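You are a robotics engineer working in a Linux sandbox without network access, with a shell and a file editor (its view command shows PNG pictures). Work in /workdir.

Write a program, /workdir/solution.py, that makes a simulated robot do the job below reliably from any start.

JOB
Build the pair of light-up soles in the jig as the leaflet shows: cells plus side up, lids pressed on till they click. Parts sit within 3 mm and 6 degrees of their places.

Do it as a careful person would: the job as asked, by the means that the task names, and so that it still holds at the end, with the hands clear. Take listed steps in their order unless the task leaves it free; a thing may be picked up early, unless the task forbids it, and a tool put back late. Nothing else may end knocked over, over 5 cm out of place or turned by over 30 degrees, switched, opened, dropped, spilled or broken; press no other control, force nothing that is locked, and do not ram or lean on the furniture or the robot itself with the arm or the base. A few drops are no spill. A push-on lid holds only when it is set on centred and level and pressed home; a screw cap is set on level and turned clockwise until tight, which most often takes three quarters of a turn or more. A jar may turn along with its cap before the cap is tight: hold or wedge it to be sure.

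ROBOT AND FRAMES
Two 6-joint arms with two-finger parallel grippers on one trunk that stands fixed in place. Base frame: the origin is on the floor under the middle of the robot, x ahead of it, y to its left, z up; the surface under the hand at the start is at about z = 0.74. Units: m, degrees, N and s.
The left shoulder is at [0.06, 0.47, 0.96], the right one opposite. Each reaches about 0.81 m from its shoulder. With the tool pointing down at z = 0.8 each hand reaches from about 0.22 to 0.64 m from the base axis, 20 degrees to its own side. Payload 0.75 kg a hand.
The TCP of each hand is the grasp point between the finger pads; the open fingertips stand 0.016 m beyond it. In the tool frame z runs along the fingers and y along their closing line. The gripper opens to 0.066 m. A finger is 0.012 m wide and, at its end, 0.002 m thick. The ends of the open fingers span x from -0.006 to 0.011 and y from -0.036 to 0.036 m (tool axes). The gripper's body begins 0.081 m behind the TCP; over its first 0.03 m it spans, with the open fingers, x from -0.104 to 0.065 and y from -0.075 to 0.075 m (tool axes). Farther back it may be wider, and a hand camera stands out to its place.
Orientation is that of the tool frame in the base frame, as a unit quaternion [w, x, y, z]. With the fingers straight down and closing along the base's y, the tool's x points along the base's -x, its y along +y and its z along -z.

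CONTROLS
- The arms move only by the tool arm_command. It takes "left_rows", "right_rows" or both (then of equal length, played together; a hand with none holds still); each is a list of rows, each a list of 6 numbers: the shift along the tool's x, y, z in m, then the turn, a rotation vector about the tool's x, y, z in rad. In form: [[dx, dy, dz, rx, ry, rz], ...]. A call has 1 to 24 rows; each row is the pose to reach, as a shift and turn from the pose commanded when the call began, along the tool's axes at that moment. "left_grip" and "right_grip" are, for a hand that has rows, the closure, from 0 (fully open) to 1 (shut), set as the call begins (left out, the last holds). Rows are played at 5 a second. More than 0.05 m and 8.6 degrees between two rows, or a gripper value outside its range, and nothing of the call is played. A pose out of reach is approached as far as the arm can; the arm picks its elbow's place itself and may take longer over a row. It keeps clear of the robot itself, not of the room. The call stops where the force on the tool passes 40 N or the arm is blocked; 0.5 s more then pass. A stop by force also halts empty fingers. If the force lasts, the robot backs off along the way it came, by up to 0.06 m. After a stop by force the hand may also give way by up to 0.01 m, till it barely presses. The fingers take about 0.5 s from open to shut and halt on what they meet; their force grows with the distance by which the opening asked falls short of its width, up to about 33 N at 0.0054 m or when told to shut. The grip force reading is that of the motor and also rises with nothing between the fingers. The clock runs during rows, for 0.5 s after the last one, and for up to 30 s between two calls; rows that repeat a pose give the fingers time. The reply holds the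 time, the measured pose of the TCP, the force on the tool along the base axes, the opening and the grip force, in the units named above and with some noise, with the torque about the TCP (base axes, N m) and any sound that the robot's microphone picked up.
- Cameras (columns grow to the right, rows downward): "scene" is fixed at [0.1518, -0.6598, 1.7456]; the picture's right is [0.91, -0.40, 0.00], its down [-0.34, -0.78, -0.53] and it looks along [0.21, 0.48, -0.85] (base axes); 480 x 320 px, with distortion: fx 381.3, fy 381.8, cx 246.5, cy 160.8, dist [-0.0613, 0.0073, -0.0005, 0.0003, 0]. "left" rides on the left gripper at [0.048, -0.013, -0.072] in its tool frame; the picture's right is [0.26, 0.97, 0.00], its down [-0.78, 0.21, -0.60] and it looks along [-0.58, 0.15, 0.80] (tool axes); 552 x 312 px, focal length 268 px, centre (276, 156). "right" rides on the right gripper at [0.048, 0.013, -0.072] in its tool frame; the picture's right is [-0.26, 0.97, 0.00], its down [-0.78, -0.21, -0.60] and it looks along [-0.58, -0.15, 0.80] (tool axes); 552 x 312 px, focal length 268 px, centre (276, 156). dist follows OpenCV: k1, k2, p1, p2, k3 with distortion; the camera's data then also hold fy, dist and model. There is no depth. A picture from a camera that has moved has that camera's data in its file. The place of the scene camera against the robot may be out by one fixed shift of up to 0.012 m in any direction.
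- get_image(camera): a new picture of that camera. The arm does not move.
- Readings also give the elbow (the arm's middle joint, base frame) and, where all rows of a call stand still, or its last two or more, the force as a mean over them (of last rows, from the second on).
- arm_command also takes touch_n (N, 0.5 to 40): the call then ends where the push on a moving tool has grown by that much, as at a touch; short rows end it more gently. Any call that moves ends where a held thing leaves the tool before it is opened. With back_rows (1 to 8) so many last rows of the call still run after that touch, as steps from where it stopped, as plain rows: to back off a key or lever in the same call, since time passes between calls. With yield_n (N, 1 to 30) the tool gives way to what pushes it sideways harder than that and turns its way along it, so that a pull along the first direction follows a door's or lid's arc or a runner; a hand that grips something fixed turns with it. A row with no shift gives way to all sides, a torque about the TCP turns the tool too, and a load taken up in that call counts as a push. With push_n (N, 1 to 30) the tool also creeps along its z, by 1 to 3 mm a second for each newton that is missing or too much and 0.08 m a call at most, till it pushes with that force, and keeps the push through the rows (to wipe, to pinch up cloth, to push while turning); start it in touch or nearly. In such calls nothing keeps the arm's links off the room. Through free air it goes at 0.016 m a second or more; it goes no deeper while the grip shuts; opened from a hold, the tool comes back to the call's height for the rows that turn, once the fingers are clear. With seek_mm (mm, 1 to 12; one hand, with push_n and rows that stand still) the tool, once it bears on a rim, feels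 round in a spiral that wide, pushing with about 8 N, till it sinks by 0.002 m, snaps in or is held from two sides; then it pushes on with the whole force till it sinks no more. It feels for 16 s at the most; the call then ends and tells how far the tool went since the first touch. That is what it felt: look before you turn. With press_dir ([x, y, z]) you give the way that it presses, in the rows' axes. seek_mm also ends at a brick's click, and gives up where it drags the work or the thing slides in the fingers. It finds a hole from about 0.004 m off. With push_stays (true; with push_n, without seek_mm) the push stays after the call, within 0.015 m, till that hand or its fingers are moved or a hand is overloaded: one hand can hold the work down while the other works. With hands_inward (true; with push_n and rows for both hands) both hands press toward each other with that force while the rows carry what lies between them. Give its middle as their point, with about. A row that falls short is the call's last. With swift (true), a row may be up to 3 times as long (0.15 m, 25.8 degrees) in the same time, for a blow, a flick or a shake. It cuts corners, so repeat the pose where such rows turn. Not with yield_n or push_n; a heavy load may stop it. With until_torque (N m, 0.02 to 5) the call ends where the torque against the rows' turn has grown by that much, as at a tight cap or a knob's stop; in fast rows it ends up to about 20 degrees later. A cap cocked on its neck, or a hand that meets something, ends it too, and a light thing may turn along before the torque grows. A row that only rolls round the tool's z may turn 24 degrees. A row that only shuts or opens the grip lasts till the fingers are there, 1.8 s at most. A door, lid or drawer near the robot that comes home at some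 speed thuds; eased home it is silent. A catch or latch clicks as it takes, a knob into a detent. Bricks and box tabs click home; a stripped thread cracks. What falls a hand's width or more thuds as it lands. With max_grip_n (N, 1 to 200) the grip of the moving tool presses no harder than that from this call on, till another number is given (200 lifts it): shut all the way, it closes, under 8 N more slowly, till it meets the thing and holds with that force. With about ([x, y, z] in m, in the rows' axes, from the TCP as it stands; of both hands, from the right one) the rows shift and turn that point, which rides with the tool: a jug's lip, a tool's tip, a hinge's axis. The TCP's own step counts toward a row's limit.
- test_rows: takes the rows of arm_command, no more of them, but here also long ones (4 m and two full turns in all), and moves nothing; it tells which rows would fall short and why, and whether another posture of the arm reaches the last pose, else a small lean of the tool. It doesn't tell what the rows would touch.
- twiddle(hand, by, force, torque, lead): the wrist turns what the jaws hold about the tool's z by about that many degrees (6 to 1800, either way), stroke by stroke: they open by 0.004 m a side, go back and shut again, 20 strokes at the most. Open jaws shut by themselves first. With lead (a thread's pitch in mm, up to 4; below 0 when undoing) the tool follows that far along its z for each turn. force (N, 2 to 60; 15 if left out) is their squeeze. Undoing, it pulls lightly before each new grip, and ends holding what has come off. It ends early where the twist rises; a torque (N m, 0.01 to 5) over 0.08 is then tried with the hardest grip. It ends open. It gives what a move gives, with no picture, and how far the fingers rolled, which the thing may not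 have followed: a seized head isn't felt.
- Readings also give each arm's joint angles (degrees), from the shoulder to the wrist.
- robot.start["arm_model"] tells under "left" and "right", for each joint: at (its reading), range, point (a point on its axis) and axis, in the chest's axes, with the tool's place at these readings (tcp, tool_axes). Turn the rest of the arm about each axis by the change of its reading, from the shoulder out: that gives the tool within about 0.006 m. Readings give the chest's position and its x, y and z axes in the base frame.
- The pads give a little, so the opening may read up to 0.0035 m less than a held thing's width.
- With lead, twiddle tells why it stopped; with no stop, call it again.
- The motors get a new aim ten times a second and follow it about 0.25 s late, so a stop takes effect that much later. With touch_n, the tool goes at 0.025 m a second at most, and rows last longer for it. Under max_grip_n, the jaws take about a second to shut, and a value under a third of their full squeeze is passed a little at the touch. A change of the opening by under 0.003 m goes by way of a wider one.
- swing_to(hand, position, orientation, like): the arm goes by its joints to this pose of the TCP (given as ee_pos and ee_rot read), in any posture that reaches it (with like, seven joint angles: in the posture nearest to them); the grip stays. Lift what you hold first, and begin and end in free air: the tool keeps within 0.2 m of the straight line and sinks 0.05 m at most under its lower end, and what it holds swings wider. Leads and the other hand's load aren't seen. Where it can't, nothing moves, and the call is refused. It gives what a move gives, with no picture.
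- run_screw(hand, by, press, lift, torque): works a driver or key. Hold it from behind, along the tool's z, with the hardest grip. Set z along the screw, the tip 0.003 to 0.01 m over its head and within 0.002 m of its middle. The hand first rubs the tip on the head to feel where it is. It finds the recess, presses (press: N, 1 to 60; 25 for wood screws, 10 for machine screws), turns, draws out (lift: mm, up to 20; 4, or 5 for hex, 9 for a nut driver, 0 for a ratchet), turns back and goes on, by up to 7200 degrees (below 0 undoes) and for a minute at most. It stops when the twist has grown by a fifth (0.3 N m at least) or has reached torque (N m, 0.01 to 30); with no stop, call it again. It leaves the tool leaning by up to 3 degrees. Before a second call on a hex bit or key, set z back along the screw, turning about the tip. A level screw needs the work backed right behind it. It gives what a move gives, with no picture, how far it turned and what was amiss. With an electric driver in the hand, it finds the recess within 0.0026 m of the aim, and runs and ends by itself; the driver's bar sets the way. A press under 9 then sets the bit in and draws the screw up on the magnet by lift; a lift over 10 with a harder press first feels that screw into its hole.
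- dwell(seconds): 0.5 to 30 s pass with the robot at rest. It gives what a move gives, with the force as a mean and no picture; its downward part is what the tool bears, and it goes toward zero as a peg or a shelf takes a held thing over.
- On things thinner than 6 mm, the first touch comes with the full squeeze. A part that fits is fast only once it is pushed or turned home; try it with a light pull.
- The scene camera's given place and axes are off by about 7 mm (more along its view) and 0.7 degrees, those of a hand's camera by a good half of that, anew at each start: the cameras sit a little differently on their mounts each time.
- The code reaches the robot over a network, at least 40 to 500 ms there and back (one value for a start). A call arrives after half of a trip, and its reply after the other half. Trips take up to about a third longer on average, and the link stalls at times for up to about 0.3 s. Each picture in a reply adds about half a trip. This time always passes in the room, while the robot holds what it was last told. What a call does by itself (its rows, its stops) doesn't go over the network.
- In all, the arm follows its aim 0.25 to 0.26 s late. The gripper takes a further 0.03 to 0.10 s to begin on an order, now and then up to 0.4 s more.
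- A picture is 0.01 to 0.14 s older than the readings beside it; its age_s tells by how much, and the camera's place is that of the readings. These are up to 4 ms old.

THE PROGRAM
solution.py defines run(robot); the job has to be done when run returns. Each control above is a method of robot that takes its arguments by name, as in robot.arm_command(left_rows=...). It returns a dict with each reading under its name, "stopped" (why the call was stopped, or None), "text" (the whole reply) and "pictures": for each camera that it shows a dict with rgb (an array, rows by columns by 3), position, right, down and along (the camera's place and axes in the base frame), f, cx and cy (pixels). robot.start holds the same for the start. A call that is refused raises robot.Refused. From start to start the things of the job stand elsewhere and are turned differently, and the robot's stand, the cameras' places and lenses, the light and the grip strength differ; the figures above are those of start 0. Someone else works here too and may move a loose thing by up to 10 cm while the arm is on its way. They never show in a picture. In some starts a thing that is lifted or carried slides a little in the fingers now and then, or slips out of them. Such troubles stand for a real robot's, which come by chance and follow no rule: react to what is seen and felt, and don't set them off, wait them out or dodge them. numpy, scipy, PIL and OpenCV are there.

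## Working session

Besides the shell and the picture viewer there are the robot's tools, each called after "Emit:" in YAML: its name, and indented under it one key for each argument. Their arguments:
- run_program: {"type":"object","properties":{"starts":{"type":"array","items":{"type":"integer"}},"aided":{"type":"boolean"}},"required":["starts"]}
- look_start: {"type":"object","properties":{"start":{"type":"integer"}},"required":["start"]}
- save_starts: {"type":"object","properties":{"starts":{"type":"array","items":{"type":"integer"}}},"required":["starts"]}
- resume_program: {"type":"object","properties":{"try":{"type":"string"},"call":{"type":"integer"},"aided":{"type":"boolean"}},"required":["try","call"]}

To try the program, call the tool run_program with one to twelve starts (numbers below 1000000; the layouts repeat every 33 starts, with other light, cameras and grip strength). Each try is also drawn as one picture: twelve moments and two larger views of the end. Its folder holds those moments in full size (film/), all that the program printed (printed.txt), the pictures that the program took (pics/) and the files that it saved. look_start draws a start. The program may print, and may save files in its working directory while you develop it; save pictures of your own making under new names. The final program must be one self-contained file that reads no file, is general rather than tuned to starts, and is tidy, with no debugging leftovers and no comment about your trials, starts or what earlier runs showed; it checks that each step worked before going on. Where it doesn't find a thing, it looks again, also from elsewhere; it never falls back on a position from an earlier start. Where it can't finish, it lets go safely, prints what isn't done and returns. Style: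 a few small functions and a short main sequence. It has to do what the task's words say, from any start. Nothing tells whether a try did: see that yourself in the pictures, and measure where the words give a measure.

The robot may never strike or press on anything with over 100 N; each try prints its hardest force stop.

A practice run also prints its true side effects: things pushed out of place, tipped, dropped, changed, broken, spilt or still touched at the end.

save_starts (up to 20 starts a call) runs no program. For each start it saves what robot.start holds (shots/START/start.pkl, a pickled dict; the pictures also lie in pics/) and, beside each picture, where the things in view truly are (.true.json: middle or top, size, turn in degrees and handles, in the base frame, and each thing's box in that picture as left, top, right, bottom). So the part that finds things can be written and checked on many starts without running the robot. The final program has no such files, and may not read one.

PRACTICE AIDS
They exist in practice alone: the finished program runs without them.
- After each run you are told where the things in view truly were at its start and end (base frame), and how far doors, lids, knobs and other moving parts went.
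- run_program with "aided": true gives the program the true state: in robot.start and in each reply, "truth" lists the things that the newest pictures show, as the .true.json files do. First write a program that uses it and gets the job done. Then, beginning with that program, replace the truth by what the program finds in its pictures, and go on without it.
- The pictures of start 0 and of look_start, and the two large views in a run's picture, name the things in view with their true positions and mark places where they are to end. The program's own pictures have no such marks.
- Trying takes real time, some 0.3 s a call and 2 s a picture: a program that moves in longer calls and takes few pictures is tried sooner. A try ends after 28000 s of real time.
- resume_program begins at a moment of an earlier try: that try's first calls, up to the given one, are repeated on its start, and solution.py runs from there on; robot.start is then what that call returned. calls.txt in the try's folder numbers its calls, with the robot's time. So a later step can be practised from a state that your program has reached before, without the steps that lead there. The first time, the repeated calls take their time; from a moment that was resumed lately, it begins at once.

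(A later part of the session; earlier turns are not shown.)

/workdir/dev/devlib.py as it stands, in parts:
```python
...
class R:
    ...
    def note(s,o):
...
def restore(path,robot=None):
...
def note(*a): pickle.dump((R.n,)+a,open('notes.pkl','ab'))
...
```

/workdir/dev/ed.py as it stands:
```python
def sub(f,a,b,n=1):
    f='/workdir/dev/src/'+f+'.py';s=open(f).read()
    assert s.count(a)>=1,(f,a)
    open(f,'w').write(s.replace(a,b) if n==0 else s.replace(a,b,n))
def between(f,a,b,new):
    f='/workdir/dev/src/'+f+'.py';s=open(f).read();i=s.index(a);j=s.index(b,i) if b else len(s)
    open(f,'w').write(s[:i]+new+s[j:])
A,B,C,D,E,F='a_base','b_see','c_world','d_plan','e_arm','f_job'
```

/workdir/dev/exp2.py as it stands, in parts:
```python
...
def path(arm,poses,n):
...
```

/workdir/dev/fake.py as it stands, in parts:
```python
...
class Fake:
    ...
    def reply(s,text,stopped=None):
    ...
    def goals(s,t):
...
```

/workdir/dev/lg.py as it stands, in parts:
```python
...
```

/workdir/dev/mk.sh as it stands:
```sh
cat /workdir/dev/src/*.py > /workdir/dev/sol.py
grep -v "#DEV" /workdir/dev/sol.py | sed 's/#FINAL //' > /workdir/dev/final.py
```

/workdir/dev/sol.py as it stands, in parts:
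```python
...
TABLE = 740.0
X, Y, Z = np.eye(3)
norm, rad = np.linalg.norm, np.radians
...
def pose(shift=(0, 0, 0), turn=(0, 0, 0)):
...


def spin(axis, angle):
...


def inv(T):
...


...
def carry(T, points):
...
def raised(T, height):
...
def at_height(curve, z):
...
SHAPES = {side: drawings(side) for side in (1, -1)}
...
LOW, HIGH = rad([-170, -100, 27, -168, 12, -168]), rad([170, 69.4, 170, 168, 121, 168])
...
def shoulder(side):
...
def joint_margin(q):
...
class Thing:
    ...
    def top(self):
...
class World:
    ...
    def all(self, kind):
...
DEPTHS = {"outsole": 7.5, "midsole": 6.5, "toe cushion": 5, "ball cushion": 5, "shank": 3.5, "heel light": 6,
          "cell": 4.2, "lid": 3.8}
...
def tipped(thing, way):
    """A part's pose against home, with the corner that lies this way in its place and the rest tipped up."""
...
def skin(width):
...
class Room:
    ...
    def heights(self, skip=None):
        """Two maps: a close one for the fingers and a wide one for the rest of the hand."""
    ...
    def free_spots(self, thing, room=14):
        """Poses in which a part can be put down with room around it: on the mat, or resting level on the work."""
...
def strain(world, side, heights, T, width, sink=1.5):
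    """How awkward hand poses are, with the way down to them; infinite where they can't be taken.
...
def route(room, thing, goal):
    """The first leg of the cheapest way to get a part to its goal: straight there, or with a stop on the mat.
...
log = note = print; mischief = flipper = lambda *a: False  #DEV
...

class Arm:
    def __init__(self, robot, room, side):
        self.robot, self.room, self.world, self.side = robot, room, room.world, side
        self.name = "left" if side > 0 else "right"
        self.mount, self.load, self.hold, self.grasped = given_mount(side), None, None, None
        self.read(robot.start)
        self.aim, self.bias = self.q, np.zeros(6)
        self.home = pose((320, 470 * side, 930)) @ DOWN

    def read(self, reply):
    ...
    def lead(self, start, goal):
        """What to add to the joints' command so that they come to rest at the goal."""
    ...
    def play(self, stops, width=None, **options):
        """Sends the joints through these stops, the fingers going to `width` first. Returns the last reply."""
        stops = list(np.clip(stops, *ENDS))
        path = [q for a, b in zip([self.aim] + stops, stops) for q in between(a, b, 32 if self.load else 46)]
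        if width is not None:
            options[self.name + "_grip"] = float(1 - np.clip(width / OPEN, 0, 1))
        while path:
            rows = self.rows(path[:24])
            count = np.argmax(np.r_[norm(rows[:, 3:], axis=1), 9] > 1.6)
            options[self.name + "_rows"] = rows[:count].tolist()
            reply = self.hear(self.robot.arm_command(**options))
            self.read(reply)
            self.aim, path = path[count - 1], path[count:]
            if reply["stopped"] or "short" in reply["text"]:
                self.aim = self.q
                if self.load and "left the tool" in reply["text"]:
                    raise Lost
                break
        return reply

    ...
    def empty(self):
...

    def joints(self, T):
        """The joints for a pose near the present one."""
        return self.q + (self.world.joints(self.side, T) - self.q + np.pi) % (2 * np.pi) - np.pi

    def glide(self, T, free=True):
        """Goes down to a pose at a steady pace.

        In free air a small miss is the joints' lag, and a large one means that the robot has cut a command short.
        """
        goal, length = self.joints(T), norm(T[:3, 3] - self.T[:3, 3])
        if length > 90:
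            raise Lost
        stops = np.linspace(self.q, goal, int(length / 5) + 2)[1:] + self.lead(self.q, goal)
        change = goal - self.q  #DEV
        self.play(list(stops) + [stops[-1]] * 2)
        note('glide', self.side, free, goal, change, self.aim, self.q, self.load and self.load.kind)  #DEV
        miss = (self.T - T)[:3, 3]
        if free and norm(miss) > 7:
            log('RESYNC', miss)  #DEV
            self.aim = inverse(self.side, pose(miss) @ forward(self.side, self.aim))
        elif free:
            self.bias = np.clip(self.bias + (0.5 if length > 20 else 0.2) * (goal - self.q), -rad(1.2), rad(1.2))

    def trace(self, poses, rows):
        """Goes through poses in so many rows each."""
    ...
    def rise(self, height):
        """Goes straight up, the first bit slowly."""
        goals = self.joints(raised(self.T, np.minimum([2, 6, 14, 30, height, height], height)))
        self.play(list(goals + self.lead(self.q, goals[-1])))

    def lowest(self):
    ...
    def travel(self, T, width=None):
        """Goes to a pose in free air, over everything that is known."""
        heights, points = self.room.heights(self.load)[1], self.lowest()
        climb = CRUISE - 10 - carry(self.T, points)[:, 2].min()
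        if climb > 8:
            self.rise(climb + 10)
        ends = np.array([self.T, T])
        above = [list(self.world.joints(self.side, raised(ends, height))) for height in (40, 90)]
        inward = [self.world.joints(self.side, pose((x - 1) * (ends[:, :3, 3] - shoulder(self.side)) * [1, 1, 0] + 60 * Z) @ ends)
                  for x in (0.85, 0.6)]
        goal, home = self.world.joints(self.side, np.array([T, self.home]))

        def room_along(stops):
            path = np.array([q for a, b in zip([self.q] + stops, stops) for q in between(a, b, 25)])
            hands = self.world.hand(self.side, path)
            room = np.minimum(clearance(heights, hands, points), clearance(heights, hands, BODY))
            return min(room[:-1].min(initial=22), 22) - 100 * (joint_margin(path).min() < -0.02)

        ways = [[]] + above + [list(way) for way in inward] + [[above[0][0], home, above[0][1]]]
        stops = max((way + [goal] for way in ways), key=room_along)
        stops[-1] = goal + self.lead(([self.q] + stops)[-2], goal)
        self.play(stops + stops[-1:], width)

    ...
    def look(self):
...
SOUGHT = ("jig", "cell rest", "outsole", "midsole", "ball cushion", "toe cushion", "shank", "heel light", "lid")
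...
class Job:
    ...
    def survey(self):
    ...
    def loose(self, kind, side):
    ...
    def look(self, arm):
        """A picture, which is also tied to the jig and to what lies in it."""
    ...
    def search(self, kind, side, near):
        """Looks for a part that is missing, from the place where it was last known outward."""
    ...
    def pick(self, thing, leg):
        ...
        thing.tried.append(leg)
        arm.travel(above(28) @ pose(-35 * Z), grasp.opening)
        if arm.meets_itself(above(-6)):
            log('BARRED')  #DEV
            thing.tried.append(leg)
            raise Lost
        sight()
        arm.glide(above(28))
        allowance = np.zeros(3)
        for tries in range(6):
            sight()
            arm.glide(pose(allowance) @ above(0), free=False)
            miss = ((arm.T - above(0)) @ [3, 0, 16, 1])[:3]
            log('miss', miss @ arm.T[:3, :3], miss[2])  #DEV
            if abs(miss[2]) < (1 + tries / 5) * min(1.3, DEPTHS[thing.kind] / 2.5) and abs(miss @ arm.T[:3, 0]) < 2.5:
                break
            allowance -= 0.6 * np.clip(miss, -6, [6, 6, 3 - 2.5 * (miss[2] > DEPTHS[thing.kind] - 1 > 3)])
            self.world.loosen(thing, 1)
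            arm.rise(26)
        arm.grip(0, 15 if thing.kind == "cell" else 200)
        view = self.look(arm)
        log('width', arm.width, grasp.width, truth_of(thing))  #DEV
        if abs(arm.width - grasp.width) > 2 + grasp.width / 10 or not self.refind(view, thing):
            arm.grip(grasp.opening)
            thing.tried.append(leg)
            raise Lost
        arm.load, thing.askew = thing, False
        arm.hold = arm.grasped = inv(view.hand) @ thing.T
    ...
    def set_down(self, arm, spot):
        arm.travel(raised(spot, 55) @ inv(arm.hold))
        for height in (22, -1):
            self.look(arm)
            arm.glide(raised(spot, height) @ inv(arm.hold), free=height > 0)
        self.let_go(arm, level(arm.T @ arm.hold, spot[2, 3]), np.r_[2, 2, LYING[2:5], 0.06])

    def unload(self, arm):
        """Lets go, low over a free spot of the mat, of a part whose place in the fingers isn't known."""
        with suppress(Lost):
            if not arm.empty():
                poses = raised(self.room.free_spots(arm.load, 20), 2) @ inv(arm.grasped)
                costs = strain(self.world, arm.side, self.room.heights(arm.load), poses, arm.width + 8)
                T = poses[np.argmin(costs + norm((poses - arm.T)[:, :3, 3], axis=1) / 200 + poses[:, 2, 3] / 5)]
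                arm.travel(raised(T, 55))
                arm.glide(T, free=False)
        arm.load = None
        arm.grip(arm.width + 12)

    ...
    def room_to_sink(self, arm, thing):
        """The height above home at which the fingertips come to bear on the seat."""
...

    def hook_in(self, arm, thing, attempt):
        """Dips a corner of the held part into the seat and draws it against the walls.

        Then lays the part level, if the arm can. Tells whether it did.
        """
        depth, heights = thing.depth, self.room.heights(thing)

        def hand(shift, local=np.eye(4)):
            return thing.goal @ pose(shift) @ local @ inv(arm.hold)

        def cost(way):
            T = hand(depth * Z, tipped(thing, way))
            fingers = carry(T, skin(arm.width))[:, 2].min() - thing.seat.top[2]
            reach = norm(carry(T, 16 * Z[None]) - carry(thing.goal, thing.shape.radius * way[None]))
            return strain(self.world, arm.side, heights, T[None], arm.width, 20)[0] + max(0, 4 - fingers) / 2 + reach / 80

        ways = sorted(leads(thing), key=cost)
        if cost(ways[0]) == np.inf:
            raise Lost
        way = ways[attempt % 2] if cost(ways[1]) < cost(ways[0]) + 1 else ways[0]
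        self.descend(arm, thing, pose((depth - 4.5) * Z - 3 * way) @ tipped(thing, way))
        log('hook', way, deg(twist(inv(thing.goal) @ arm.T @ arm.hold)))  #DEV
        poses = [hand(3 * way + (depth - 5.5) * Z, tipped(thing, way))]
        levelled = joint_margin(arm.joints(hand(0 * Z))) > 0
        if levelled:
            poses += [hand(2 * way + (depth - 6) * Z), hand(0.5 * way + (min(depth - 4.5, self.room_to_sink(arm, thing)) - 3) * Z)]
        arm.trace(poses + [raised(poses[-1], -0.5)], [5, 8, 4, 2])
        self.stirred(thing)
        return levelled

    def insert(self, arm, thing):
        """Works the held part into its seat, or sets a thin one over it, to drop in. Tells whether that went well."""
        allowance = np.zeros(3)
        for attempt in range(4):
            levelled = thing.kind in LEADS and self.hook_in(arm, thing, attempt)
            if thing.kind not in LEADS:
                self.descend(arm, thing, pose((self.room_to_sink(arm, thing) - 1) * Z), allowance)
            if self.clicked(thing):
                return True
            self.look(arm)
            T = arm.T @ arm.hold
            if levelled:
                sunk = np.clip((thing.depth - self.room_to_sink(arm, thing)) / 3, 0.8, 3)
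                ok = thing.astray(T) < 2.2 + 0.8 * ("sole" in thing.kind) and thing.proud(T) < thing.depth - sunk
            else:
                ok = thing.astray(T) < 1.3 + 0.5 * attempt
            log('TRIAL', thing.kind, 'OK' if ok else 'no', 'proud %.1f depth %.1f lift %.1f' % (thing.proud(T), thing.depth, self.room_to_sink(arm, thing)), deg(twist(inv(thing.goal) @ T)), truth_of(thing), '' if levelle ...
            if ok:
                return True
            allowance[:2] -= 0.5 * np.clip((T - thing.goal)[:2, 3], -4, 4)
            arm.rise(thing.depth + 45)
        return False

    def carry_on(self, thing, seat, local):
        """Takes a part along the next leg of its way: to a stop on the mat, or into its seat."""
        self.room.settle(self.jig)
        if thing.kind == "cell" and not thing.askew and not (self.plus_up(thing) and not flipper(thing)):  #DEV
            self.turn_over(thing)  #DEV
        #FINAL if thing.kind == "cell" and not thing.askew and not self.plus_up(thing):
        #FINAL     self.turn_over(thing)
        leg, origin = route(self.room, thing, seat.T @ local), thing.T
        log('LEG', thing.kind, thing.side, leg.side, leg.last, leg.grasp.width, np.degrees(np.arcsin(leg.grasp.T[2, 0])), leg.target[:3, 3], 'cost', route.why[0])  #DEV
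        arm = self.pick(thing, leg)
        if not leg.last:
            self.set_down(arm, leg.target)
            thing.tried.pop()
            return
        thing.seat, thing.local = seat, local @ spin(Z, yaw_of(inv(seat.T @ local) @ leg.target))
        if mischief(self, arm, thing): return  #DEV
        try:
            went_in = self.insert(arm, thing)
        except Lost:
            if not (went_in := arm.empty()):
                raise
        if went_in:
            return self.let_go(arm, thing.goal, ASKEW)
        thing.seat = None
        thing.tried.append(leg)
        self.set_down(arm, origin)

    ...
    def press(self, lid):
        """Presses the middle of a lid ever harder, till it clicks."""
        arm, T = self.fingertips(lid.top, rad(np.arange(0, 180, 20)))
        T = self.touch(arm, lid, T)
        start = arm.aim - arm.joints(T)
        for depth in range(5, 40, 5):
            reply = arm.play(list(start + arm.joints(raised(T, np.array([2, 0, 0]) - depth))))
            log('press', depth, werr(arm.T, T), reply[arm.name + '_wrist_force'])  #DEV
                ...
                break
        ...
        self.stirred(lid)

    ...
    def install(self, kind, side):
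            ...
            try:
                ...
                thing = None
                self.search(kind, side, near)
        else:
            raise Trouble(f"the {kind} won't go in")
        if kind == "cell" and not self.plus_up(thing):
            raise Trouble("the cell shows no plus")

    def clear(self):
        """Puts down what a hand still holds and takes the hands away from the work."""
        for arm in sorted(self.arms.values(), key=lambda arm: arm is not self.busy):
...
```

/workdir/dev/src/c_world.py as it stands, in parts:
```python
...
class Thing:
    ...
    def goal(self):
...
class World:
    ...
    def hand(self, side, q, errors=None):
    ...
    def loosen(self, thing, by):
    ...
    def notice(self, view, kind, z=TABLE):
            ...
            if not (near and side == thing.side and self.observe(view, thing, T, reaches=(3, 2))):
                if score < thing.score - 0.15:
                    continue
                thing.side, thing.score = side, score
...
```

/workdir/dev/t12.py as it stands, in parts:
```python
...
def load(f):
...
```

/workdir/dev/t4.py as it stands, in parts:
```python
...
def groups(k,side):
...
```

```bash
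cd /workdir; cat > dev/hk.py <<'E'
import sys,re,glob
sys.path.insert(0,'/workdir/dev')
from sol import *
np.set_printoptions(precision=1,suppress=True,linewidth=200)
def arr(s): return np.array([float(x) for x in s.split()])
kinds=sys.argv[2].split(',')
for d in sorted(glob.glob(f'/workdir/runs/{sys.argv[1]}_start*')):
    leg=hook=None;out=[]
    for l in open(d+'/log.txt'):
        m=re.match(r'\[(\d+) \d+\] (\w+) (.*)',l)
        if not m: continue
        if m[2]=='LEG': leg=re.match(r'([a-z ]+) (-?1) (-?1) (\w+) ([\d.]+) (-?[\d.]+)',m[3])
        if m[2]=='hook': hook=[arr(x) for x in re.findall(r'\[(.*?)\]',m[3])]
        if m[2]=='TRIAL' and any(k in leg[1] for k in kinds):
            sh=SHAPES[int(leg[2])][leg[1]];way,h=hook
            rim=at_height(sh.rim,0);c=rim[np.argmax(rim@way)]
            T=pose(h[:3],rad(h[3:]));cc=carry(T,c[None])[0]-c
            e=arr(re.findall(r'\[(.*?)\]',m[3])[0]);E=pose(e[:3],rad(e[3:]));ce=carry(E,c[None])[0]-c
            side=np.cross(Z,way)
            print(d[-2:].strip('t'),m[1],leg[1][:4],leg[2],'h',leg[3],'w%d l%d'%(float(leg[5]),float(leg[6])),'a%d'%(np.degrees(np.arctan2(way[1],way[0]*int(leg[2])))%360),'OK' if ' OK ' in m[3] else 'no','hook %.1f %.1f z%.1f y%.1f'%(cc@way,cc@side,cc[2],h[5]),'end %.1f %.1f z%.1f mid z%.1f y%.1f'%(ce@way,ce@side,ce[2],e[2],e[5]),'U' if 'unlev' in m[3] else '')
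E
python3 dev/hk.py 022 cushion
```

```text
1 233 ball 1 h 1 w52 l0 a60 OK hook -1.9 -0.3 z4.1 y-0.1 end 0.5 -0.3 z3.1 mid z3.5 y0.2 
1 284 ball -1 h 1 w52 l6 a240 no hook -2.9 0.6 z3.2 y0.3 end 0.3 0.5 z3.6 mid z4.3 y-0.6 
1 295 ball -1 h 1 w52 l6 a60 no hook -3.4 0.3 z0.1 y-0.0 end -1.2 -2.4 z4.0 mid z4.6 y-0.8 
1 305 ball -1 h 1 w52 l6 a60 OK hook -4.9 -4.7 z4.6 y-0.0 end -0.3 -1.9 z4.4 mid z4.5 y-0.3 
1 338 toe  1 h 1 w49 l0 a216 OK hook -3.5 0.9 z2.3 y0.0 end -1.3 0.2 z3.4 mid z3.6 y0.5 
1 369 toe  -1 h 1 w29 l12 a341 no hook -2.2 0.4 z1.5 y-0.2 end -1.2 -0.9 z4.8 mid z4.8 y-0.1 
1 377 toe  -1 h 1 w29 l12 a216 OK hook -2.4 -1.3 z-0.1 y-0.4 end -0.2 1.0 z2.7 mid z2.5 y0.1 
11 224 ball 1 h 1 w52 l6 a240 OK hook -5.4 -1.0 z2.9 y-0.2 end -0.6 0.3 z3.1 mid z3.3 y0.1 
11 254 ball -1 h -1 w26 l12 a240 OK hook -2.6 0.5 z2.0 y0.3 end -0.4 -0.7 z4.1 mid z3.9 y0.5 
11 298 toe  1 h 1 w29 l12 a216 OK hook -3.1 0.4 z1.9 y0.5 end 0.7 -0.1 z2.7 mid z2.9 y0.1 
11 327 toe  -1 h 1 w49 l24 a341 no hook -4.5 -0.9 z3.7 y0.1 end -1.0 -1.0 z4.9 mid z5.0 y-0.3 
11 335 toe  -1 h 1 w49 l24 a341 OK hook -4.1 -2.3 z5.1 y0.0 end -0.4 -0.3 z4.1 mid z4.1 y0.1 
12 225 ball 1 h 1 w52 l18 a60 OK hook -3.4 1.8 z2.1 y-0.4 end 0.9 0.2 z2.4 mid z2.7 y-0.2 
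12 280 ball -1 h -1 w26 l30 a240 OK hook -3.2 -0.8 z1.2 y0.2 end -0.9 0.6 z1.7 mid z1.9 y1.2 
12 326 toe  1 h 1 w29 l12 a216 no hook -1.6 1.1 z0.6 y-0.0 end -1.1 0.1 z4.6 mid z4.5 y0.1 
12 334 toe  1 h 1 w29 l12 a341 no hook -3.1 -0.3 z1.7 y-0.2 end -1.2 3.7 z5.2 mid z5.2 y0.5 
12 342 toe  1 h 1 w29 l12 a216 OK hook -2.3 1.3 z0.8 y-0.2 end -0.3 -1.3 z2.9 mid z2.6 y-1.0 
12 369 toe  -1 h 1 w49 l24 a341 OK hook -2.2 0.7 z0.4 y-0.1 end -1.8 -0.2 z4.8 mid z4.8 y-0.6 
15 235 ball 1 h -1 w52 l12 a240 OK hook -3.5 -0.8 z2.4 y0.1 end 0.1 -0.8 z4.3 mid z4.5 y-0.5 
15 265 ball -1 h -1 w26 l0 a240 OK hook -3.4 -0.4 z3.0 y-0.0 end -0.5 -0.6 z2.2 mid z2.4 y-0.1 
15 311 toe  1 h -1 w49 l18 a341 no hook -1.8 1.6 z2.0 y0.3 end -1.0 0.5 z4.3 mid z4.5 y-0.0 
15 319 toe  1 h -1 w49 l18 a216 no hook -3.9 -1.7 z1.5 y0.3 end -0.8 -2.0 z4.2 mid z4.4 y-1.3 
15 327 toe  1 h -1 w49 l18 a216 OK hook -3.1 -2.1 z3.6 y-0.1 end -0.8 -1.5 z4.0 mid z4.1 y-0.2 
15 399 toe  -1 h -1 w29 l6 a216 OK hook -4.1 -0.3 z3.4 y-0.2 end -0.6 -0.3 z1.6 mid z1.5 y-0.3 
16 208 ball 1 h 1 w26 l18 a240 no hook -2.6 -2.0 z2.4 y0.4 end -1.8 -0.2 z4.8 mid z5.2 y-0.1 
16 216 ball 1 h 1 w26 l18 a323 no hook -2.7 1.2 z2.2 y0.3 end 0.2 1.7 z5.1 mid z5.1 y0.1 
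16 224 ball 1 h 1 w26 l18 a240 no hook -3.0 0.4 z1.5 y0.1 end -2.2 0.0 z4.9 mid z5.2 y-0.4 
16 232 ball 1 h 1 w26 l18 a323 no hook -3.8 -0.7 z1.8 y0.1 end -0.0 1.5 z5.0 mid z5.1 y-0.2 
16 260 ball 1 h 1 w52 l18 a240 OK hook -5.6 -2.9 z6.6 y-0.0 end -1.0 0.0 z4.0 mid z4.3 y0.1 
16 288 ball -1 h -1 w26 l12 a240 OK hook -3.7 0.5 z1.9 y-0.2 end -1.6 -0.5 z4.0 mid z4.2 y0.6 
16 336 toe  1 h -1 w49 l36 a216 no hook -2.6 -0.4 z3.6 y-0.3 end -1.9 -2.5 z5.6 mid z5.6 y-0.2 
16 344 toe  1 h -1 w49 l36 a216 no hook -1.2 0.7 z4.6 y0.4 end -2.2 -2.1 z5.6 mid z5.7 y0.1 
16 352 toe  1 h -1 w49 l36 a216 no hook -4.9 -0.0 z2.2 y0.1 end -3.3 -1.7 z6.1 mid z6.1 y-0.1 
16 360 toe  1 h -1 w49 l36 a216 no hook -3.7 -0.1 z3.2 y0.2 end -3.4 -1.9 z6.1 mid z6.1 y-0.1 
16 418 toe  1 h 1 w29 l30 a216 OK hook -1.8 1.0 z3.8 y0.3 end 0.4 -0.1 z2.4 mid z3.4 y-0.1 
16 446 toe  -1 h -1 w29 l18 a216 OK hook -1.7 -1.2 z3.7 y0.2 end 0.5 0.1 z3.6 mid z3.9 y0.4 
17 258 ball 1 h 1 w52 l6 a240 no hook -2.8 1.3 z0.8 y-0.0 end -1.8 1.1 z4.4 mid z5.0 y-0.0 
17 268 ball 1 h 1 w52 l6 a143 no hook -3.8 -1.2 z2.8 y0.3 end -3.4 -2.1 z5.7 mid z5.9 y0.3 
17 278 ball 1 h 1 w52 l6 a240 no hook -3.0 1.8 z1.4 y0.3 end -1.8 1.3 z4.4 mid z5.1 y0.0 
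17 287 ball 1 h 1 w52 l6 a143 no hook -5.6 -0.4 z2.9 y-0.1 end -2.3 -1.9 z5.5 mid z5.7 y-0.5 
17 319 ball 1 h 1 w26 l6 a240 no hook -4.0 0.5 z2.0 y0.1 end -2.0 1.3 z5.1 mid z5.1 y-0.6 
17 330 ball 1 h 1 w26 l6 a143 no hook -3.8 0.6 z3.4 y0.1 end -1.1 -1.3 z4.5 mid z4.8 y-0.2 
17 340 ball 1 h 1 w26 l6 a240 OK hook -4.1 -1.3 z2.0 y0.1 end -1.5 0.5 z4.6 mid z4.5 y0.0 
17 419 ball -1 h -1 w26 l12 a240 OK hook -2.9 0.1 z2.1 y-0.1 end -1.1 -0.4 z4.6 mid z4.5 y0.6 
17 474 toe  1 h 1 w29 l12 a216 no hook -4.4 1.8 z2.2 y0.0 end -2.3 0.2 z5.8 mid z6.0 y-0.3 
17 485 toe  1 h 1 w29 l12 a341 OK hook -1.7 0.1 z1.8 y-0.0 end 0.5 0.7 z4.1 mid z3.9 y0.6 
17 540 toe  -1 h -1 w29 l18 a216 no hook -2.6 -0.4 z1.6 y0.0 end -1.6 -0.4 z5.8 mid z5.7 y-0.2 
17 548 toe  -1 h -1 w29 l18 a341 OK hook -0.6 0.4 z2.3 y0.2 end 0.4 -0.6 z3.9 mid z4.0 y-0.3 
18 241 ball 1 h 1 w52 l0 a240 no hook -3.1 -0.9 z3.2 y0.1 end -1.1 0.2 z4.8 mid z4.6 y-0.3 
18 252 ball 1 h 1 w52 l0 a143 no hook -4.0 -0.5 z3.1 y-0.3 end -1.1 -2.8 z5.2 mid z5.4 y-0.4 
18 262 ball 1 h 1 w52 l0 a240 no hook -5.0 -3.5 z3.8 y0.4 end -1.1 0.2 z4.9 mid z4.6 y-0.4 
18 272 ball 1 h 1 w52 l0 a143 no hook -2.7 -1.1 z3.9 y-0.0 end -1.2 -2.8 z5.1 mid z5.3 y-0.0 
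18 302 ball 1 h 1 w52 l0 a240 OK hook -4.1 -1.9 z3.6 y0.4 end -0.8 0.5 z4.1 mid z4.1 y-0.3 
18 377 ball -1 h -1 w26 l-18 a323 OK hook -6.8 -1.8 z3.3 y-0.3 end -0.9 0.3 z3.5 mid z3.8 y-0.1 
18 466 toe  1 h 1 w29 l12 a216 OK hook -4.0 0.8 z2.4 y0.1 end -1.5 -0.8 z4.4 mid z4.5 y-0.2 
18 498 toe  -1 h 1 w49 l24 a341 no hook -4.0 -1.4 z5.0 y-0.4 end -2.2 -2.0 z6.7 mid z6.9 y-0.1 
18 507 toe  -1 h 1 w49 l24 a341 OK hook -3.5 0.5 z2.1 y0.4 end -0.5 -0.7 z4.6 mid z4.6 y-0.1 
19 286 ball 1 h 1 w52 l12 a240 no hook -3.4 2.7 z2.0 y-0.1 end -2.0 1.3 z4.9 mid z5.5 y0.0 
19 295 ball 1 h 1 w52 l12 a143 no hook -2.5 -0.7 z2.4 y0.2 end -0.7 -2.3 z4.9 mid z4.9 y-0.4 
19 306 ball 1 h 1 w52 l12 a240 no hook -3.0 -0.3 z3.8 y0.2 end -1.8 1.3 z4.4 mid z5.0 y-0.2 
19 315 ball 1 h 1 w52 l12 a143 no hook -3.1 0.2 z2.1 y0.2 end -0.6 -2.1 z4.9 mid z4.9 y-0.0 
19 348 ball 1 h 1 w26 l12 a240 no hook -2.0 0.1 z2.5 y0.0 end -2.8 1.6 z5.4 mid z5.7 y-0.4 
19 356 ball 1 h 1 w26 l12 a143 OK hook -3.6 0.3 z2.1 y0.1 end -0.1 -1.6 z4.0 mid z4.2 y-0.2 
19 387 ball -1 h -1 w26 l-18 a240 OK hook -5.0 1.9 z3.7 y0.3 end -0.0 0.1 z0.5 mid z0.5 y0.9 
19 444 toe  1 h 1 w29 l18 a216 OK hook -3.6 0.1 z1.5 y0.2 end -0.8 -0.8 z3.7 mid z3.6 y-0.1 
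19 493 toe  -1 h -1 w29 l24 a216 OK hook -4.0 -0.8 z2.1 y-0.1 end -0.5 0.3 z2.6 mid z2.7 y-0.2 
3 327 ball 1 h 1 w26 l0 a240 OK hook -4.5 -2.5 z3.4 y-0.1 end -0.5 -0.3 z1.2 mid z1.2 y-0.1 
3 363 ball -1 h 1 w52 l12 a240 OK hook -3.0 0.5 z3.1 y0.4 end 0.3 0.5 z4.7 mid z4.6 y-0.2 
3 421 toe  1 h 1 w29 l12 a216 OK hook -5.5 1.2 z4.0 y0.1 end -0.6 0.4 z2.5 mid z2.3 y0.2 
3 457 toe  -1 h 1 w49 l-18 a341 OK hook -2.8 -0.9 z2.6 y0.1 end 0.1 -1.1 z3.3 mid z2.1 y1.2 
4 279 ball 1 h -1 w26 l12 a240 OK hook -1.0 0.2 z1.3 y0.0 end 0.5 -1.3 z4.6 mid z4.6 y0.2 
4 490 ball -1 h -1 w26 l-18 a240 OK hook -2.5 0.9 z2.3 y-0.0 end -1.1 -0.0 z3.5 mid z3.5 y0.8 
4 517 toe  1 h -1 w49 l12 a341 OK hook -2.1 0.2 z1.5 y0.1 end -0.5 0.7 z2.5 mid z2.8 y0.2 
4 545 toe  -1 h -1 w49 l18 a216 no hook -2.1 -0.0 z4.5 y-0.1 end 2.2 1.2 z5.3 mid z5.2 y0.0 
4 553 toe  -1 h -1 w49 l18 a216 no hook -0.9 2.7 z4.8 y-0.1 end 2.4 3.5 z5.1 mid z5.0 y-0.7 
4 561 toe  -1 h -1 w49 l18 a216 no hook -3.6 1.5 z4.8 y-0.1 end 1.7 1.4 z5.1 mid z5.0 y-0.8 
4 569 toe  -1 h -1 w49 l18 a216 no hook -3.5 1.3 z4.9 y-0.2 end 0.8 2.1 z5.6 mid z5.6 y-0.5 
4 620 toe  -1 h -1 w29 l6 a216 OK hook -1.1 -1.2 z2.0 y-0.2 end -0.5 0.9 z3.7 mid z3.5 y0.8 
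8 223 ball 1 h 1 w26 l12 a240 OK hook -3.8 2.4 z3.1 y0.3 end -0.6 0.5 z2.2 mid z2.9 y0.6 
8 256 ball -1 h -1 w26 l18 a240 OK hook -4.3 -1.5 z3.7 y-0.1 end -0.8 -0.0 z3.2 mid z3.0 y0.7 
8 309 toe  1 h 1 w29 l-18 a216 OK hook -3.9 1.7 z2.3 y-0.3 end -0.2 -0.3 z3.5 mid z3.4 y0.1 
8 363 toe  -1 h -1 w29 l30 a216 OK hook -3.2 -0.0 z2.7 y0.1 end -0.2 0.4 z3.0 mid z3.0 y-0.1 
9 286 ball 1 h 1 w26 l6 a240 OK hook -3.9 -1.2 z2.9 y-0.2 end -0.2 0.2 z3.0 mid z3.2 y-0.6 
9 316 ball -1 h -1 w26 l6 a240 OK hook -4.7 -0.6 z2.1 y0.1 end -0.7 -0.2 z3.4 mid z3.3 y0.5 
9 364 toe  1 h 1 w49 l0 a216 OK hook -4.6 -0.8 z3.6 y-0.3 end 1.0 0.9 z2.1 mid z1.8 y0.1 
9 398 toe  -1 h 1 w49 l24 a341 OK hook -3.9 1.0 z2.1 y0.2 end -0.9 -0.6 z3.8 mid z4.0 y-0.3 
```

```bash
cd /workdir; for s in 17 18 19 16; do python3 dev/lg.py 022_start$s 200 380 'TRIAL|inspect' | grep ball | sed 's/depth 5.[89]//' | cut -c1-130; echo; done; python3 - <<'E'
import json,glob
d=json.load(open(sorted(glob.glob('/workdir/shots/17/pics/*scene.true.json'))[0]))
d=d if isinstance(d,list) else d.get('things',d)
print([o for o in d if 'cushion' in o['name']][:1])
E
```

```text
258 TRIAL ball no proud 5.6  lift 2.7 [1.8 1 5 1.3 -0.5 -0.] <467 74 z29-39 y-90 t1> 
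268 TRIAL ball no proud 6.1  lift 2.7 [4 -0.2 5.9 -0.1 -0.4 0.3] <467 73 z30-39 y-90 t0> 
278 TRIAL ball no proud 5.7  lift 2.7 [1.9 0.9 5.1 1.2 -0.7 0.] <466 74 z29-39 y-91 t0> 
287 TRIAL ball no proud 5.9  lift 2.8 [2.9 -0.1 5.7 0 -0.5 -0.5] <466 74 z30-39 y-90 t0> 
319 TRIAL ball no proud 5.2  lift 3.5 [2.2 0.8 5.1 -0 -0.1 -0.6] <466 75 z30-39 y-90 t0> 
330 TRIAL ball no proud 5.2  lift 3.5 [1.7 0.3 4.8 0.2 -0.7 -0.2] <467 76 z29-38 y-89 t1> 
340 TRIAL ball OK proud 4.7  lift 3.5 [1.1 1 4.5 0.1 0.4 0.] <467 76 z28-38 y-89 t0> 
350 inspect ball 9.6/9.6 [0.4 -0 -0.3 0.3 -0.4 -0.3] proud -0.01 <466 76 z24-33 y-90 t0>
362 inspect ball 9.3/9.3 [-0.1 -0.3 -0.2 0.3 -0.1 -0.1] proud None <246 -275 z0-9 y161 t0>
378 inspect ball 9.5/9.5 [0.1 -0.3 -0.1 -0.4 -0.4 -0.3] proud None <246 -275 z0-9 y161 t0>

241 TRIAL ball no proud 4.8  lift 2.3 [0.8 0.7 4.6 -0.8 -0 -0.3] <467 76 z28-38 y-89 t1> 
252 TRIAL ball no proud 5.6  lift 2.2 [2.5 1.4 5.4 -0.2 -0.4 -0.4] <469 75 z29-39 y-90 t1> 
262 TRIAL ball no proud 4.9  lift 2.3 [0.8 0.7 4.6 -1 -0 -0.4] <468 76 z28-38 y-89 t1> 
272 TRIAL ball no proud 5.5  lift 2.3 [2.6 1.5 5.3 -0.2 -0.5 -0.] <468 74 z29-39 y-89 t1> 
302 TRIAL ball OK proud 4.1  lift 2.5 [0.9 0.3 4.1 -0.1 -0 -0.3] <467 76 z28-38 y-90 t1> 
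314 inspect ball 8.7/8.7 [-0.6 -0.1 -0.6 0.1 -0.5 -1.] proud -0.35 <467 78 z24-33 y-91 t0>
344 inspect ball 6.3/6.3 [-0.4 0.2 0.2 0.4 -0.1 0.1] proud None <598 -119 z0-9 y-137 t0>
359 inspect ball 9.5/9.5 [-0.5 -0.1 0.2 0.2 0.1 0.2] proud None <598 -119 z0-9 y-137 t0>
377 TRIAL ball OK proud 4.2  lift 2.4 [0.9 0.2 3.8 0.4 -0.6 -0.1] <467 -28 z27-37 y-90 t1> 

286 TRIAL ball no proud 6.1  lift 3.3 [2.1 1.1 5.5 1.5 -0.4 0.] <517 74 z28-39 y-90 t2> 
295 TRIAL ball no proud 5.6  lift 3.2 [1.9 1.2 4.9 1.9 -0.4 -0.4] <518 74 z28-39 y-90 t1> 
306 TRIAL ball no proud 5.6  lift 3.2 [2 0.8 5 1.4 -0.5 -0.2] <517 74 z28-39 y-90 t2> 
315 TRIAL ball no proud 5.3  lift 3.2 [1.7 1.3 4.9 0.8 -0.2 -0.] <518 75 z28-39 y-89 t1> 
348 TRIAL ball no proud 6.0  lift 2.9 [2.8 1.5 5.7 0.5 -0.4 -0.4] <518 74 z29-39 y-90 t1> 
356 TRIAL ball OK proud 4.4  lift 2.9 [1 1.1 4.2 0.1 -0.4 -0.2] <518 76 z28-38 y-89 t1> 
366 inspect ball 9.4/9.4 [-0.5 -0.3 -0.3 0.2 -0.1 -0.9] proud -0.20 <517 77 z24-33 y-90 t0>

208 TRIAL ball no proud 5.6  lift 4.5 [0.7 1.6 5.2 0.7 -0.5 -0.1] <517 27 z29-38 y-90 t1> 
216 TRIAL ball no proud 5.3  lift 4.4 [1.2 1.2 5.1 0.4 -0.1 0.1] <517 25 z28-38 y-90 t1> 
224 TRIAL ball no proud 5.5  lift 4.4 [1.2 1.7 5.2 0.7 -0.2 -0.4] <518 25 z29-38 y-90 t1> 
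232 TRIAL ball no proud 5.2  lift 4.4 [0.9 1.3 5.1 0.5 0.2 -0.2] <517 25 z28-38 y-90 t1> 
260 TRIAL ball OK proud 4.7  lift 3.1 [0.5 0.9 4.3 1.4 0.2 0.1] <516 26 z28-38 y-90 t1> 
270 inspect ball 9.3/9.3 [0.2 -0.1 -0.2 -0.1 -0.1 -0.9] proud -0.11 <516 26 z24-33 y-91 t0>
288 TRIAL ball OK proud 4.4  lift 2.2 [-1.4 0.9 4.2 0.7 0 0.6] <517 -76 z28-38 y-90 t1> 
297 inspect ball 9.6/9.6 [-1 0.5 1.9 0.4 5.2 0.3] proud 4.41 <517 -76 z24-38 y-90 t5>
314 inspect ball 8.5/9.2 [1.7 -1.3 -0.4 0.1 0.2 0.3] proud -0.24 <515 -79 z24-33 y-90 t0>

[{'name': 'left ball cushion', 'centre': [0.261, 0.183, 0.744], 'size': [0.053, 0.036, 0.009], 'yaw': 82.0, 'tilt': 0, 'foot_top_z': [0.74, 0.749], 'box': [259, 203, 268, 217]}]
```

```bash
cd /workdir; python3 dev/hk.py 022 sole,heel,lid | awk '{k=$3; n[k]++; if($0~/ no /){f[k]++; print}} END{for(k in n) print k,n[k],f[k]+0}'; python3 dev/hk.py 022 sole,heel,lid | python3 -c "
import sys,re,numpy as np
from collections import defaultdict
D=defaultdict(list)
for l in sys.stdin:
    m=re.search(r'end (\S+) (\S+) z(\S+) mid z(\S+)',l);D[l.split()[2]].append([float(x) for x in m.groups()])
for k,v in D.items(): print(k,np.mean(v,0).round(1),np.std(v,0).round(1))
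"; grep -h "TRIAL cell\|TRIAL shank" runs/022_start*/log.txt | awk '{print $4,$5}' | sort | uniq -c; grep -c NUDGE runs/022_start*/log.txt | tr '\n' ' '
```

```text
15 197 mids -1 h -1 w55 l6 a270 no hook -3.3 -1.0 z6.6 y-0.1 end -2.1 -1.0 z-0.0 mid z4.7 y-0.3 
16 577 heel -1 h -1 w30 l24 a315 no hook -0.4 2.4 z15.7 y-0.2 end 2.3 1.6 z9.5 mid z9.6 y-0.5 
16 585 heel -1 h -1 w30 l24 a135 no hook -5.9 -2.2 z14.7 y-0.3 end -0.2 -3.2 z9.9 mid z9.9 y0.0 
16 593 heel -1 h -1 w30 l24 a315 no hook 0.9 0.4 z12.4 y0.0 end 2.7 1.0 z9.2 mid z9.5 y-0.3 
19 238 mids -1 h 1 w54 l18 a270 no hook -3.4 -0.0 z5.2 y0.3 end -2.1 6.5 z10.5 mid z9.7 y-0.5 
19 758 lid 1 h 1 w25 l6 a150 no hook -3.3 -0.7 z-0.0 y-0.0 end -0.7 -4.8 z0.9 mid z1.0 y0.4 
9 701 lid 1 h 1 w25 l6 a119 no hook -2.2 -2.2 z0.4 y-0.1 end 3.8 -1.5 z2.0 mid z2.0 y1.1 
9 711 lid 1 h 1 w25 l6 a0 no hook -1.2 1.7 z1.1 y0.5 end 2.6 -0.0 z1.3 mid z1.2 y-0.1 
outs 24 0
lid 14 3
heel 27 3
mids 26 2
outs [-0.   0.1  0.5  0.4] [0.4 0.6 0.8 0.5]
mids [-0.5  0.5  1.2  1.8] [0.7 1.6 2.2 2.1]
heel [ 0.1 -0.1  8.6  8.5] [0.8 0.8 1.  1. ]
lid [ 0.2 -0.6  0.7  0.7] [1.3 1.4 0.7 0.7]
     22 cell OK
     24 cell no
     23 shank OK
     14 shank no
runs/022_start1/log.txt:0 runs/022_start11/log.txt:0 runs/022_start12/log.txt:1 runs/022_start15/log.txt:1 runs/022_start16/log.txt:1 runs/022_start17/log.txt:0 runs/022_start18/log.txt:0 runs/022_start19/log.txt:0 runs/022_start3/log.txt:0 runs/022_start4/log.txt:2 runs/022_start8/log.txt:0 runs/022_start9/log.txt:0 
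```

```bash
cd /workdir; cat > dev/ph.py <<'E'
import sys,glob
sys.path.insert(0,'/workdir/dev')
from devlib import *
for d in sorted(glob.glob(f'/workdir/runs/{sys.argv[1]}_start*')):
    try: job=restore(d+'/survey.pkl.gz')
    except Exception as e: print(d,e);continue
    for k in SOUGHT:
        ts=job.world.all(k)
        if len(ts)!=2-(k=='jig'): print(d[-7:],k,[(t.T[:3,3].round().tolist(),round(float(t.score),2)) for t in ts])
E
python3 dev/ph.py 022; python3 dev/ph.py 019; python3 dev/ph.py 018
```

```text
_start1 shank [([377.0, 439.0, 740.0], 0.99), ([527.0, -300.0, 740.0], 0.96), ([801.0, -215.0, 740.0], 0.56)]
start11 cell rest [([683.0, 164.0, 740.0], 0.56), ([640.0, 414.0, 740.0], 0.93), ([509.0, -331.0, 740.0], 0.99)]
_start8 shank [([669.0, 406.0, 740.0], 0.97), ([290.0, -106.0, 740.0], 0.97), ([856.0, -318.0, 740.0], 0.55)]
_start2 shank [([374.0, 393.0, 740.0], 0.99), ([420.0, 92.0, 740.0], 0.77), ([249.0, -292.0, 740.0], 0.93)]
_start3 cell rest [([545.0, 519.0, 740.0], 0.99)]
_start9 shank [([500.0, 344.0, 740.0], 0.97), ([590.0, -399.0, 740.0], 0.98), ([799.0, -323.0, 740.0], 0.57)]
_start3 cell rest [([545.0, 519.0, 740.0], 0.99)]
_start3 shank [([474.0, 610.0, 740.0], 0.89), ([440.0, -111.0, 740.0], 0.89), ([564.0, -330.0, 740.0], 0.99)]
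```

```bash
cd /workdir; cp -r dev/src dev/src_022; cat > dev/e23.py <<'E'
import sys
sys.path.insert(0,'/workdir/dev')
from ed import *
sub(E,'''    def joints(self, T):
        """The joints for a pose near the present one."""
        return self.q + (self.world.joints(self.side, T) - self.q + np.pi) % (2 * np.pi) - np.pi
''','''    def within_reach(self, T):
        """The pose, leant outward about the fingertips as far as the shoulder and the elbow need it."""
        tips = carry(T, 16 * Z[None])[0]
        axis = np.cross(tips - shoulder(self.side), Z)
        poses = pose(tips) @ spin(axis / norm(axis), rad(np.arange(0, 15, 0.5))) @ pose(-tips) @ T
        q = self.world.joints(self.side, poses)
        return poses[np.argmax(np.minimum(HIGH[1] - q[:, 1], q[:, 2] - LOW[2] + rad(3)).clip(max=0))]

    def joints(self, T):
        """The joints for a pose near the present one."""
        return self.q + (self.world.joints(self.side, self.within_reach(T)) - self.q + np.pi) % (2 * np.pi) - np.pi
''')
sub(E,'''        goal, length = self.joints(T), norm(T[:3, 3] - self.T[:3, 3])
''','''        goal, length = self.joints(T), norm((T - self.T)[:3, 3])
''')
sub(E,'''        self.play(list(stops) + [stops[-1]] * 2)
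        note(''','''        reply = self.play(list(stops) + [stops[-1]] * 2)
        note(''')
sub(E,'''        miss = (self.T - T)[:3, 3]
        if free and norm(miss) > 7:
''','''        miss, free = (self.T - self.world.hand(self.side, goal))[:3, 3], free and not cut_short(reply)
        if free and norm(miss) > 11:
''')
sub(E,'''            if reply["stopped"] or "short" in reply["text"]:
''','''            if cut_short(reply):
''')
sub(E,'''class Arm:
''','''def cut_short(reply):
    return reply["stopped"] or "short" in reply["text"]


class Arm:
''')
sub(E,'''        goals = self.joints(raised(self.T, np.minimum([2, 6, 14, 30, height, height], height)))
        self.play(list(goals + self.lead(self.q, goals[-1])))
''','''        goals = [self.joints(T) for T in raised(self.T, np.minimum([2, 6, 14, 30, height, height], height))]
        self.play(goals + self.lead(self.q, goals[-1]))
''')
sub(E,'''        ends = np.array([self.T, T])
''','''        ends = np.array([self.T, T := self.within_reach(T)])
''')
sub(F,'''        poses = [hand(3 * way + (depth - 5.5) * Z, tipped(thing, way))]
        levelled = joint_margin(arm.joints(hand(0 * Z))) > 0
        if levelled:
            poses += [hand(2 * way + (depth - 6) * Z), hand(0.5 * way + (min(depth - 4.5, self.room_to_sink(arm, thing)) - 3) * Z)]
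        arm.trace(poses + [raised(poses[-1], -0.5)], [5, 8, 4, 2])
''','''        poses = [hand(3 * way + (depth - 5.5) * Z, tipped(thing, way))]
        levelled = joint_margin(self.world.joints(arm.side, hand(0 * Z))) > 0
        if levelled:
            floor = min(depth - 4.5, self.room_to_sink(arm, thing)) - 3
            poses += [hand(2 * way + (depth - 6) * Z), hand(0.5 * way + floor * Z)]
        drawn = pose(allowance + 1.5 * ("cushion" in thing.kind) * thing.goal[:3, :3] @ way)
        arm.trace(drawn @ np.array(poses + [raised(poses[-1], -0.5)]), [5, 8, 4, 2])
''')
sub(F,"def hook_in(self, arm, thing, attempt):","def hook_in(self, arm, thing, attempt, allowance):")
sub(F,"self.hook_in(arm, thing, attempt)","self.hook_in(arm, thing, attempt, allowance)")
sub(F,"allowance[:2] -= 0.5 * np.clip(","allowance[:2] -= (0.7 if levelled else 0.5) * np.clip(")
sub(F,"start + arm.joints(raised(T, np.array([2, 0, 0]) - depth))))","XX") if 0 else None
sub(F,"reply = arm.play(list(start + arm.joints(raised(T, np.array([2, 0, 0]) - depth))))","reply = arm.play([start + arm.joints(raised(T, ahead - depth)) for ahead in (2, 0, 0)])")
sub(C,'''                if score < thing.score - 0.15:
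''','''                if score < (thing.score - 0.15 if near else 0.7):
''')
sub(F,'''    def unload(self, arm):
        """Lets go, low over a free spot of the mat, of a part whose place in the fingers isn't known."""
        with suppress(Lost):
            if not arm.empty():
                poses = raised(self.room.free_spots(arm.load, 20), 2) @ inv(arm.grasped)
                costs = strain(self.world, arm.side, self.room.heights(arm.load), poses, arm.width + 8)
                T = poses[np.argmin(costs + norm((poses - arm.T)[:, :3, 3], axis=1) / 200 + poses[:, 2, 3] / 5)]
''','''    def free_spot(self, arm):
        """The handiest spot of the mat for the held part."""
        spots = self.room.free_spots(arm.load, 20)
        poses = raised(spots, 2) @ inv(arm.grasped)
        costs = strain(self.world, arm.side, self.room.heights(arm.load), poses, arm.width + 8, 4)
        return spots[np.argmin(costs + norm((poses - arm.T)[:, :3, 3], axis=1) / 200 + spots[:, 2, 3] / 5)]

    def unload(self, arm):
        """Lets go, low over the mat, of a part whose place in the fingers isn't known."""
        with suppress(Lost):
            if not arm.empty():
                T = raised(self.free_spot(arm), 2) @ inv(arm.grasped)
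''')
sub(F,"leg, origin = route(self.room, thing, seat.T @ local), thing.T","leg = route(self.room, thing, seat.T @ local)")
sub(F,"self.set_down(arm, origin)","self.set_down(arm, self.free_spot(arm))")
sub(F,'''        arm.travel(raised(spot, 55) @ inv(arm.hold))
        for height in (22, -1):
            self.look(arm)
            arm.glide(raised(spot, height) @ inv(arm.hold), free=height > 0)
''','''        arm.travel(raised(spot, 55) @ inv(arm.hold))
        for height in (22, -1):
            self.look(arm)
            tips = carry(spot @ inv(arm.hold), skin(arm.width))[:, 2].min()
            arm.glide(raised(spot, max(height, TABLE - tips)) @ inv(arm.hold), free=height > 0)
''')
sub(F,'''        allowance = np.zeros(3)
        for tries in range(6):
''','''        allowance, on_mat = np.zeros(3), thing.top[2] - DEPTHS[thing.kind] < TABLE
        for tries in range(6):
''')
sub(F,'''            if abs(miss[2]) < (1 + tries / 5) * min(1.3, DEPTHS[thing.kind] / 2.5) and abs(miss @ arm.T[:3, 0]) < 2.5:
                break
''','''            if on_mat:
                miss[2] -= np.clip(miss[2], 0, 1.7)
            if abs(miss[2]) < 1.3 + tries / 4 and abs(miss @ arm.T[:3, 0]) < 2.5:
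                break
''')
sub(F,'''            self.world.loosen(thing, 1)
            arm.rise(26)
''','''            allowance[2] = max(allowance[2], -2 if on_mat else -4.5)
            self.world.loosen(thing, 1)
            arm.rise(26)
''')
sub(F,'''                self.search(kind, side, near)
        else:
''','''                self.search(kind, side, near)
            except Trouble:
                if thing.seat or len(self.loose(kind, side)) < 2:
                    raise
                self.world.things.remove(thing)
                thing = None
        else:
''')
E
python3 dev/e23.py && sh dev/mk.sh && cat dev/fake.py | head -60; (time python3 dev/fake.py 20 0.05) 2>&1 | tail -12
```

```text
"""Kinematic stand-in for the robot with flat-shaded pictures: only checks that code paths run."""
import sys;sys.path.insert(0,'/workdir/dev')
from devlib import *
TR=pickle.load(open('/workdir/dev/truth.pkl','rb'));JG=pickle.load(open('/workdir/dev/jigs.pkl','rb'))
COL={'jig':(150,150,153),'outsole':(235,95,45),'midsole':(225,224,220),'toe cushion':(225,200,50),'ball cushion':(60,150,215),'shank':(50,50,52),'heel light':(50,120,75),'lid':(200,55,55),'cell':(205,205,205),'cell rest':(120,120,122)}
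FLOOR={'jig':(85,85,87),'outsole':(225,90,40),'midsole':(185,185,183),'heel light':(30,70,45)}
PLUS=[[(-3.8,0),(3.8,0)],[(0,-3.8),(0,3.8)]]
class Refused(Exception): pass
class Fake:
    Refused=Refused
    def __init__(s,n,drop=0,seed=0):
        s.rng=np.random.default_rng(seed);s.drop=drop;s.t=0;s.things=[]
        def add(k,side,T): t=Thing(k,side);t.T=T;s.things.append(t)
        add('jig',1,pose((*JG[n],TABLE),-np.pi/2*Z))
        for o in TR[n]:
            m=o['name'];k=m.replace('left ','').replace('right ','');k={'coin cell':'cell','cell lid':'lid'}.get(k,k);T=pose((o['centre'][0]*1000,o['centre'][1]*1000,TABLE),rad(o['yaw'])*Z)
            if k=='cell': add('cell rest',1,T);T=raised(T,16)
            if 'leaf' not in k: add(k,-1 if m.startswith('right') else 1,T)
        s.cmd={1:pose((348,57,1009))@DOWN,-1:pose((368,-197,1020))@DOWN};s.q={k:inverse(k,T) for k,T in s.cmd.items()}
        s.w={1:66,-1:66};s.held={1:None,-1:None};s.start=s.reply('');s.snapped=[]
    def reply(s,text,stopped=None):
        o=dict(text=text,stopped=stopped,time=s.t,truth=[dict(name=('left ' if t.side>0 else 'right ')+{'lid':'cell lid','cell':'coin cell'}.get(t.kind,t.kind),centre=t.top/1000,foot_top_z=[t.T[2,3]/1000,t.top[2]/1000],yaw=np.degrees(yaw_of(t.T)),tilt=0) for t in s.things])
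        for k,n in((1,'left'),(-1,'right')):
            T=forward(k,s.q[k]);o[n+'_ee_pos']=T[:3,3]/1000;o[n+'_ee_rot']=np.roll(Rotation.from_matrix(T[:3,:3]).as_quat(),1);o[n+'_gripper_width']=s.w[k]/1000;o[n+'_wrist_force']=[0,0,0]
        return o
    def goals(s,t):
        for side in(1,-1):
            T=s.things[0].T@pose((*JIG_POCKET*[side,1],7.9))
            if t.kind!='outsole': T=T@pose(4.1*Z)
            if 'sole' not in t.kind: T=T@pose((*np.multiply(POCKETS.get(t.kind,POCKETS['heel light'])[0],[side,1]),{'heel light':0,'cell':9,'lid':13}.get(t.kind,12.2)))
            yield T
    def fall(s,t):
        for G in s.goals(t):
            if norm((G-t.T)[:2,3])<3.2: t.T=max(t.alike(G),key=lambda M:M[:3,0]@t.T[:3,0]);return
        t.T=level(t.T,max([TABLE]+[o.top[2] for o in s.things if o is not t and o.T[2,3]<t.T[2,3] and o.kind!='cell rest' and (footprint(o)&footprint(t,-1)).any()]))
    def arm_command(s,**a):
        k,n=(1,'left') if 'left_rows' in a else (-1,'right');rows=np.array(a[n+'_rows'])*np.r_[[1000]*3,1,1,1];text='';assert 0<len(rows)<=24
        P=[np.eye(4)]+[untwist(r) for r in rows]
        for x,y in zip(P,P[1:]):
            d=twist(inv(x)@y)
            if norm(d[:3])>50 or norm(d[3:])>rad(8.6): raise Refused(str(d))
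        if n+'_grip' in a:
            w=66*(1-a[n+'_grip']);H=forward(k,s.q[k])
            if s.held[k] and w>s.w[k]: s.fall(s.held[k][0]);s.held[k]=None
            if not s.held[k]:
                old,s.w[k]=s.w[k],w
                for t in sorted(s.things,key=lambda t:-t.top[2]) if w<1 else []:
                    p=carry(inv(H)@t.T,t.shape.points[t.shape.group!=1]);p=p[(abs(p[:,0]-3)<4)&(abs(p[:,1])<old/2+1)&(p[:,2]<17)&(p[:,2]>-10)]
                    if len(p)>1 and np.ptp(p[:,1])>2 and t.kind not in('jig','cell rest'):
                        s.w[k]=np.ptp(p[:,1])-.6;s.held[k]=(t,pose(-Y*(p[:,1].max()+p[:,1].min())/2)@inv(H)@t.T);break
        T0=s.cmd[k]
        for M in P[1:]:
            s.cmd[k]=T0@M;aim=inverse(k,s.cmd[k]);s.t+=.2
            if joint_margin(aim)<-rad(4): log('FAKE LIMIT',np.degrees(aim))
            s.q[k]=np.clip(s.q[k],aim+SAG-FRICTION,aim+SAG+FRICTION);H=forward(k,s.q[k])
            if s.held[k]:
                t,h=s.held[k];t.T=H@h
                if t.T[2,3]>TABLE+45 and s.rng.random()<s.drop:
                    s.fall(t);s.held[k]=None;s.w[k]=0;s.cmd[k]=H;log('FAKE DROP',t.kind,t.T[:3,3]);return s.reply('the held thing left the tool','left')
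            for t in s.things:
Not done: the right shank, as no shank is to be found.
Not done: the right heel light, as no heel light is to be found.
Not done: the left cell, as the cell is out of reach.
Not done: the right cell, as the heel light must go in first.
Not done: the left lid, as the cell must go in first.
Not done: the right lid, as the heel light must go in first.
20 left: (['cell', 'heel light', 'cell', 'lid', 'lid'], 0) 2549.399999999902 370.71869349479675

real	6m11.794s
user	6m46.247s
sys	0m2.507s
```

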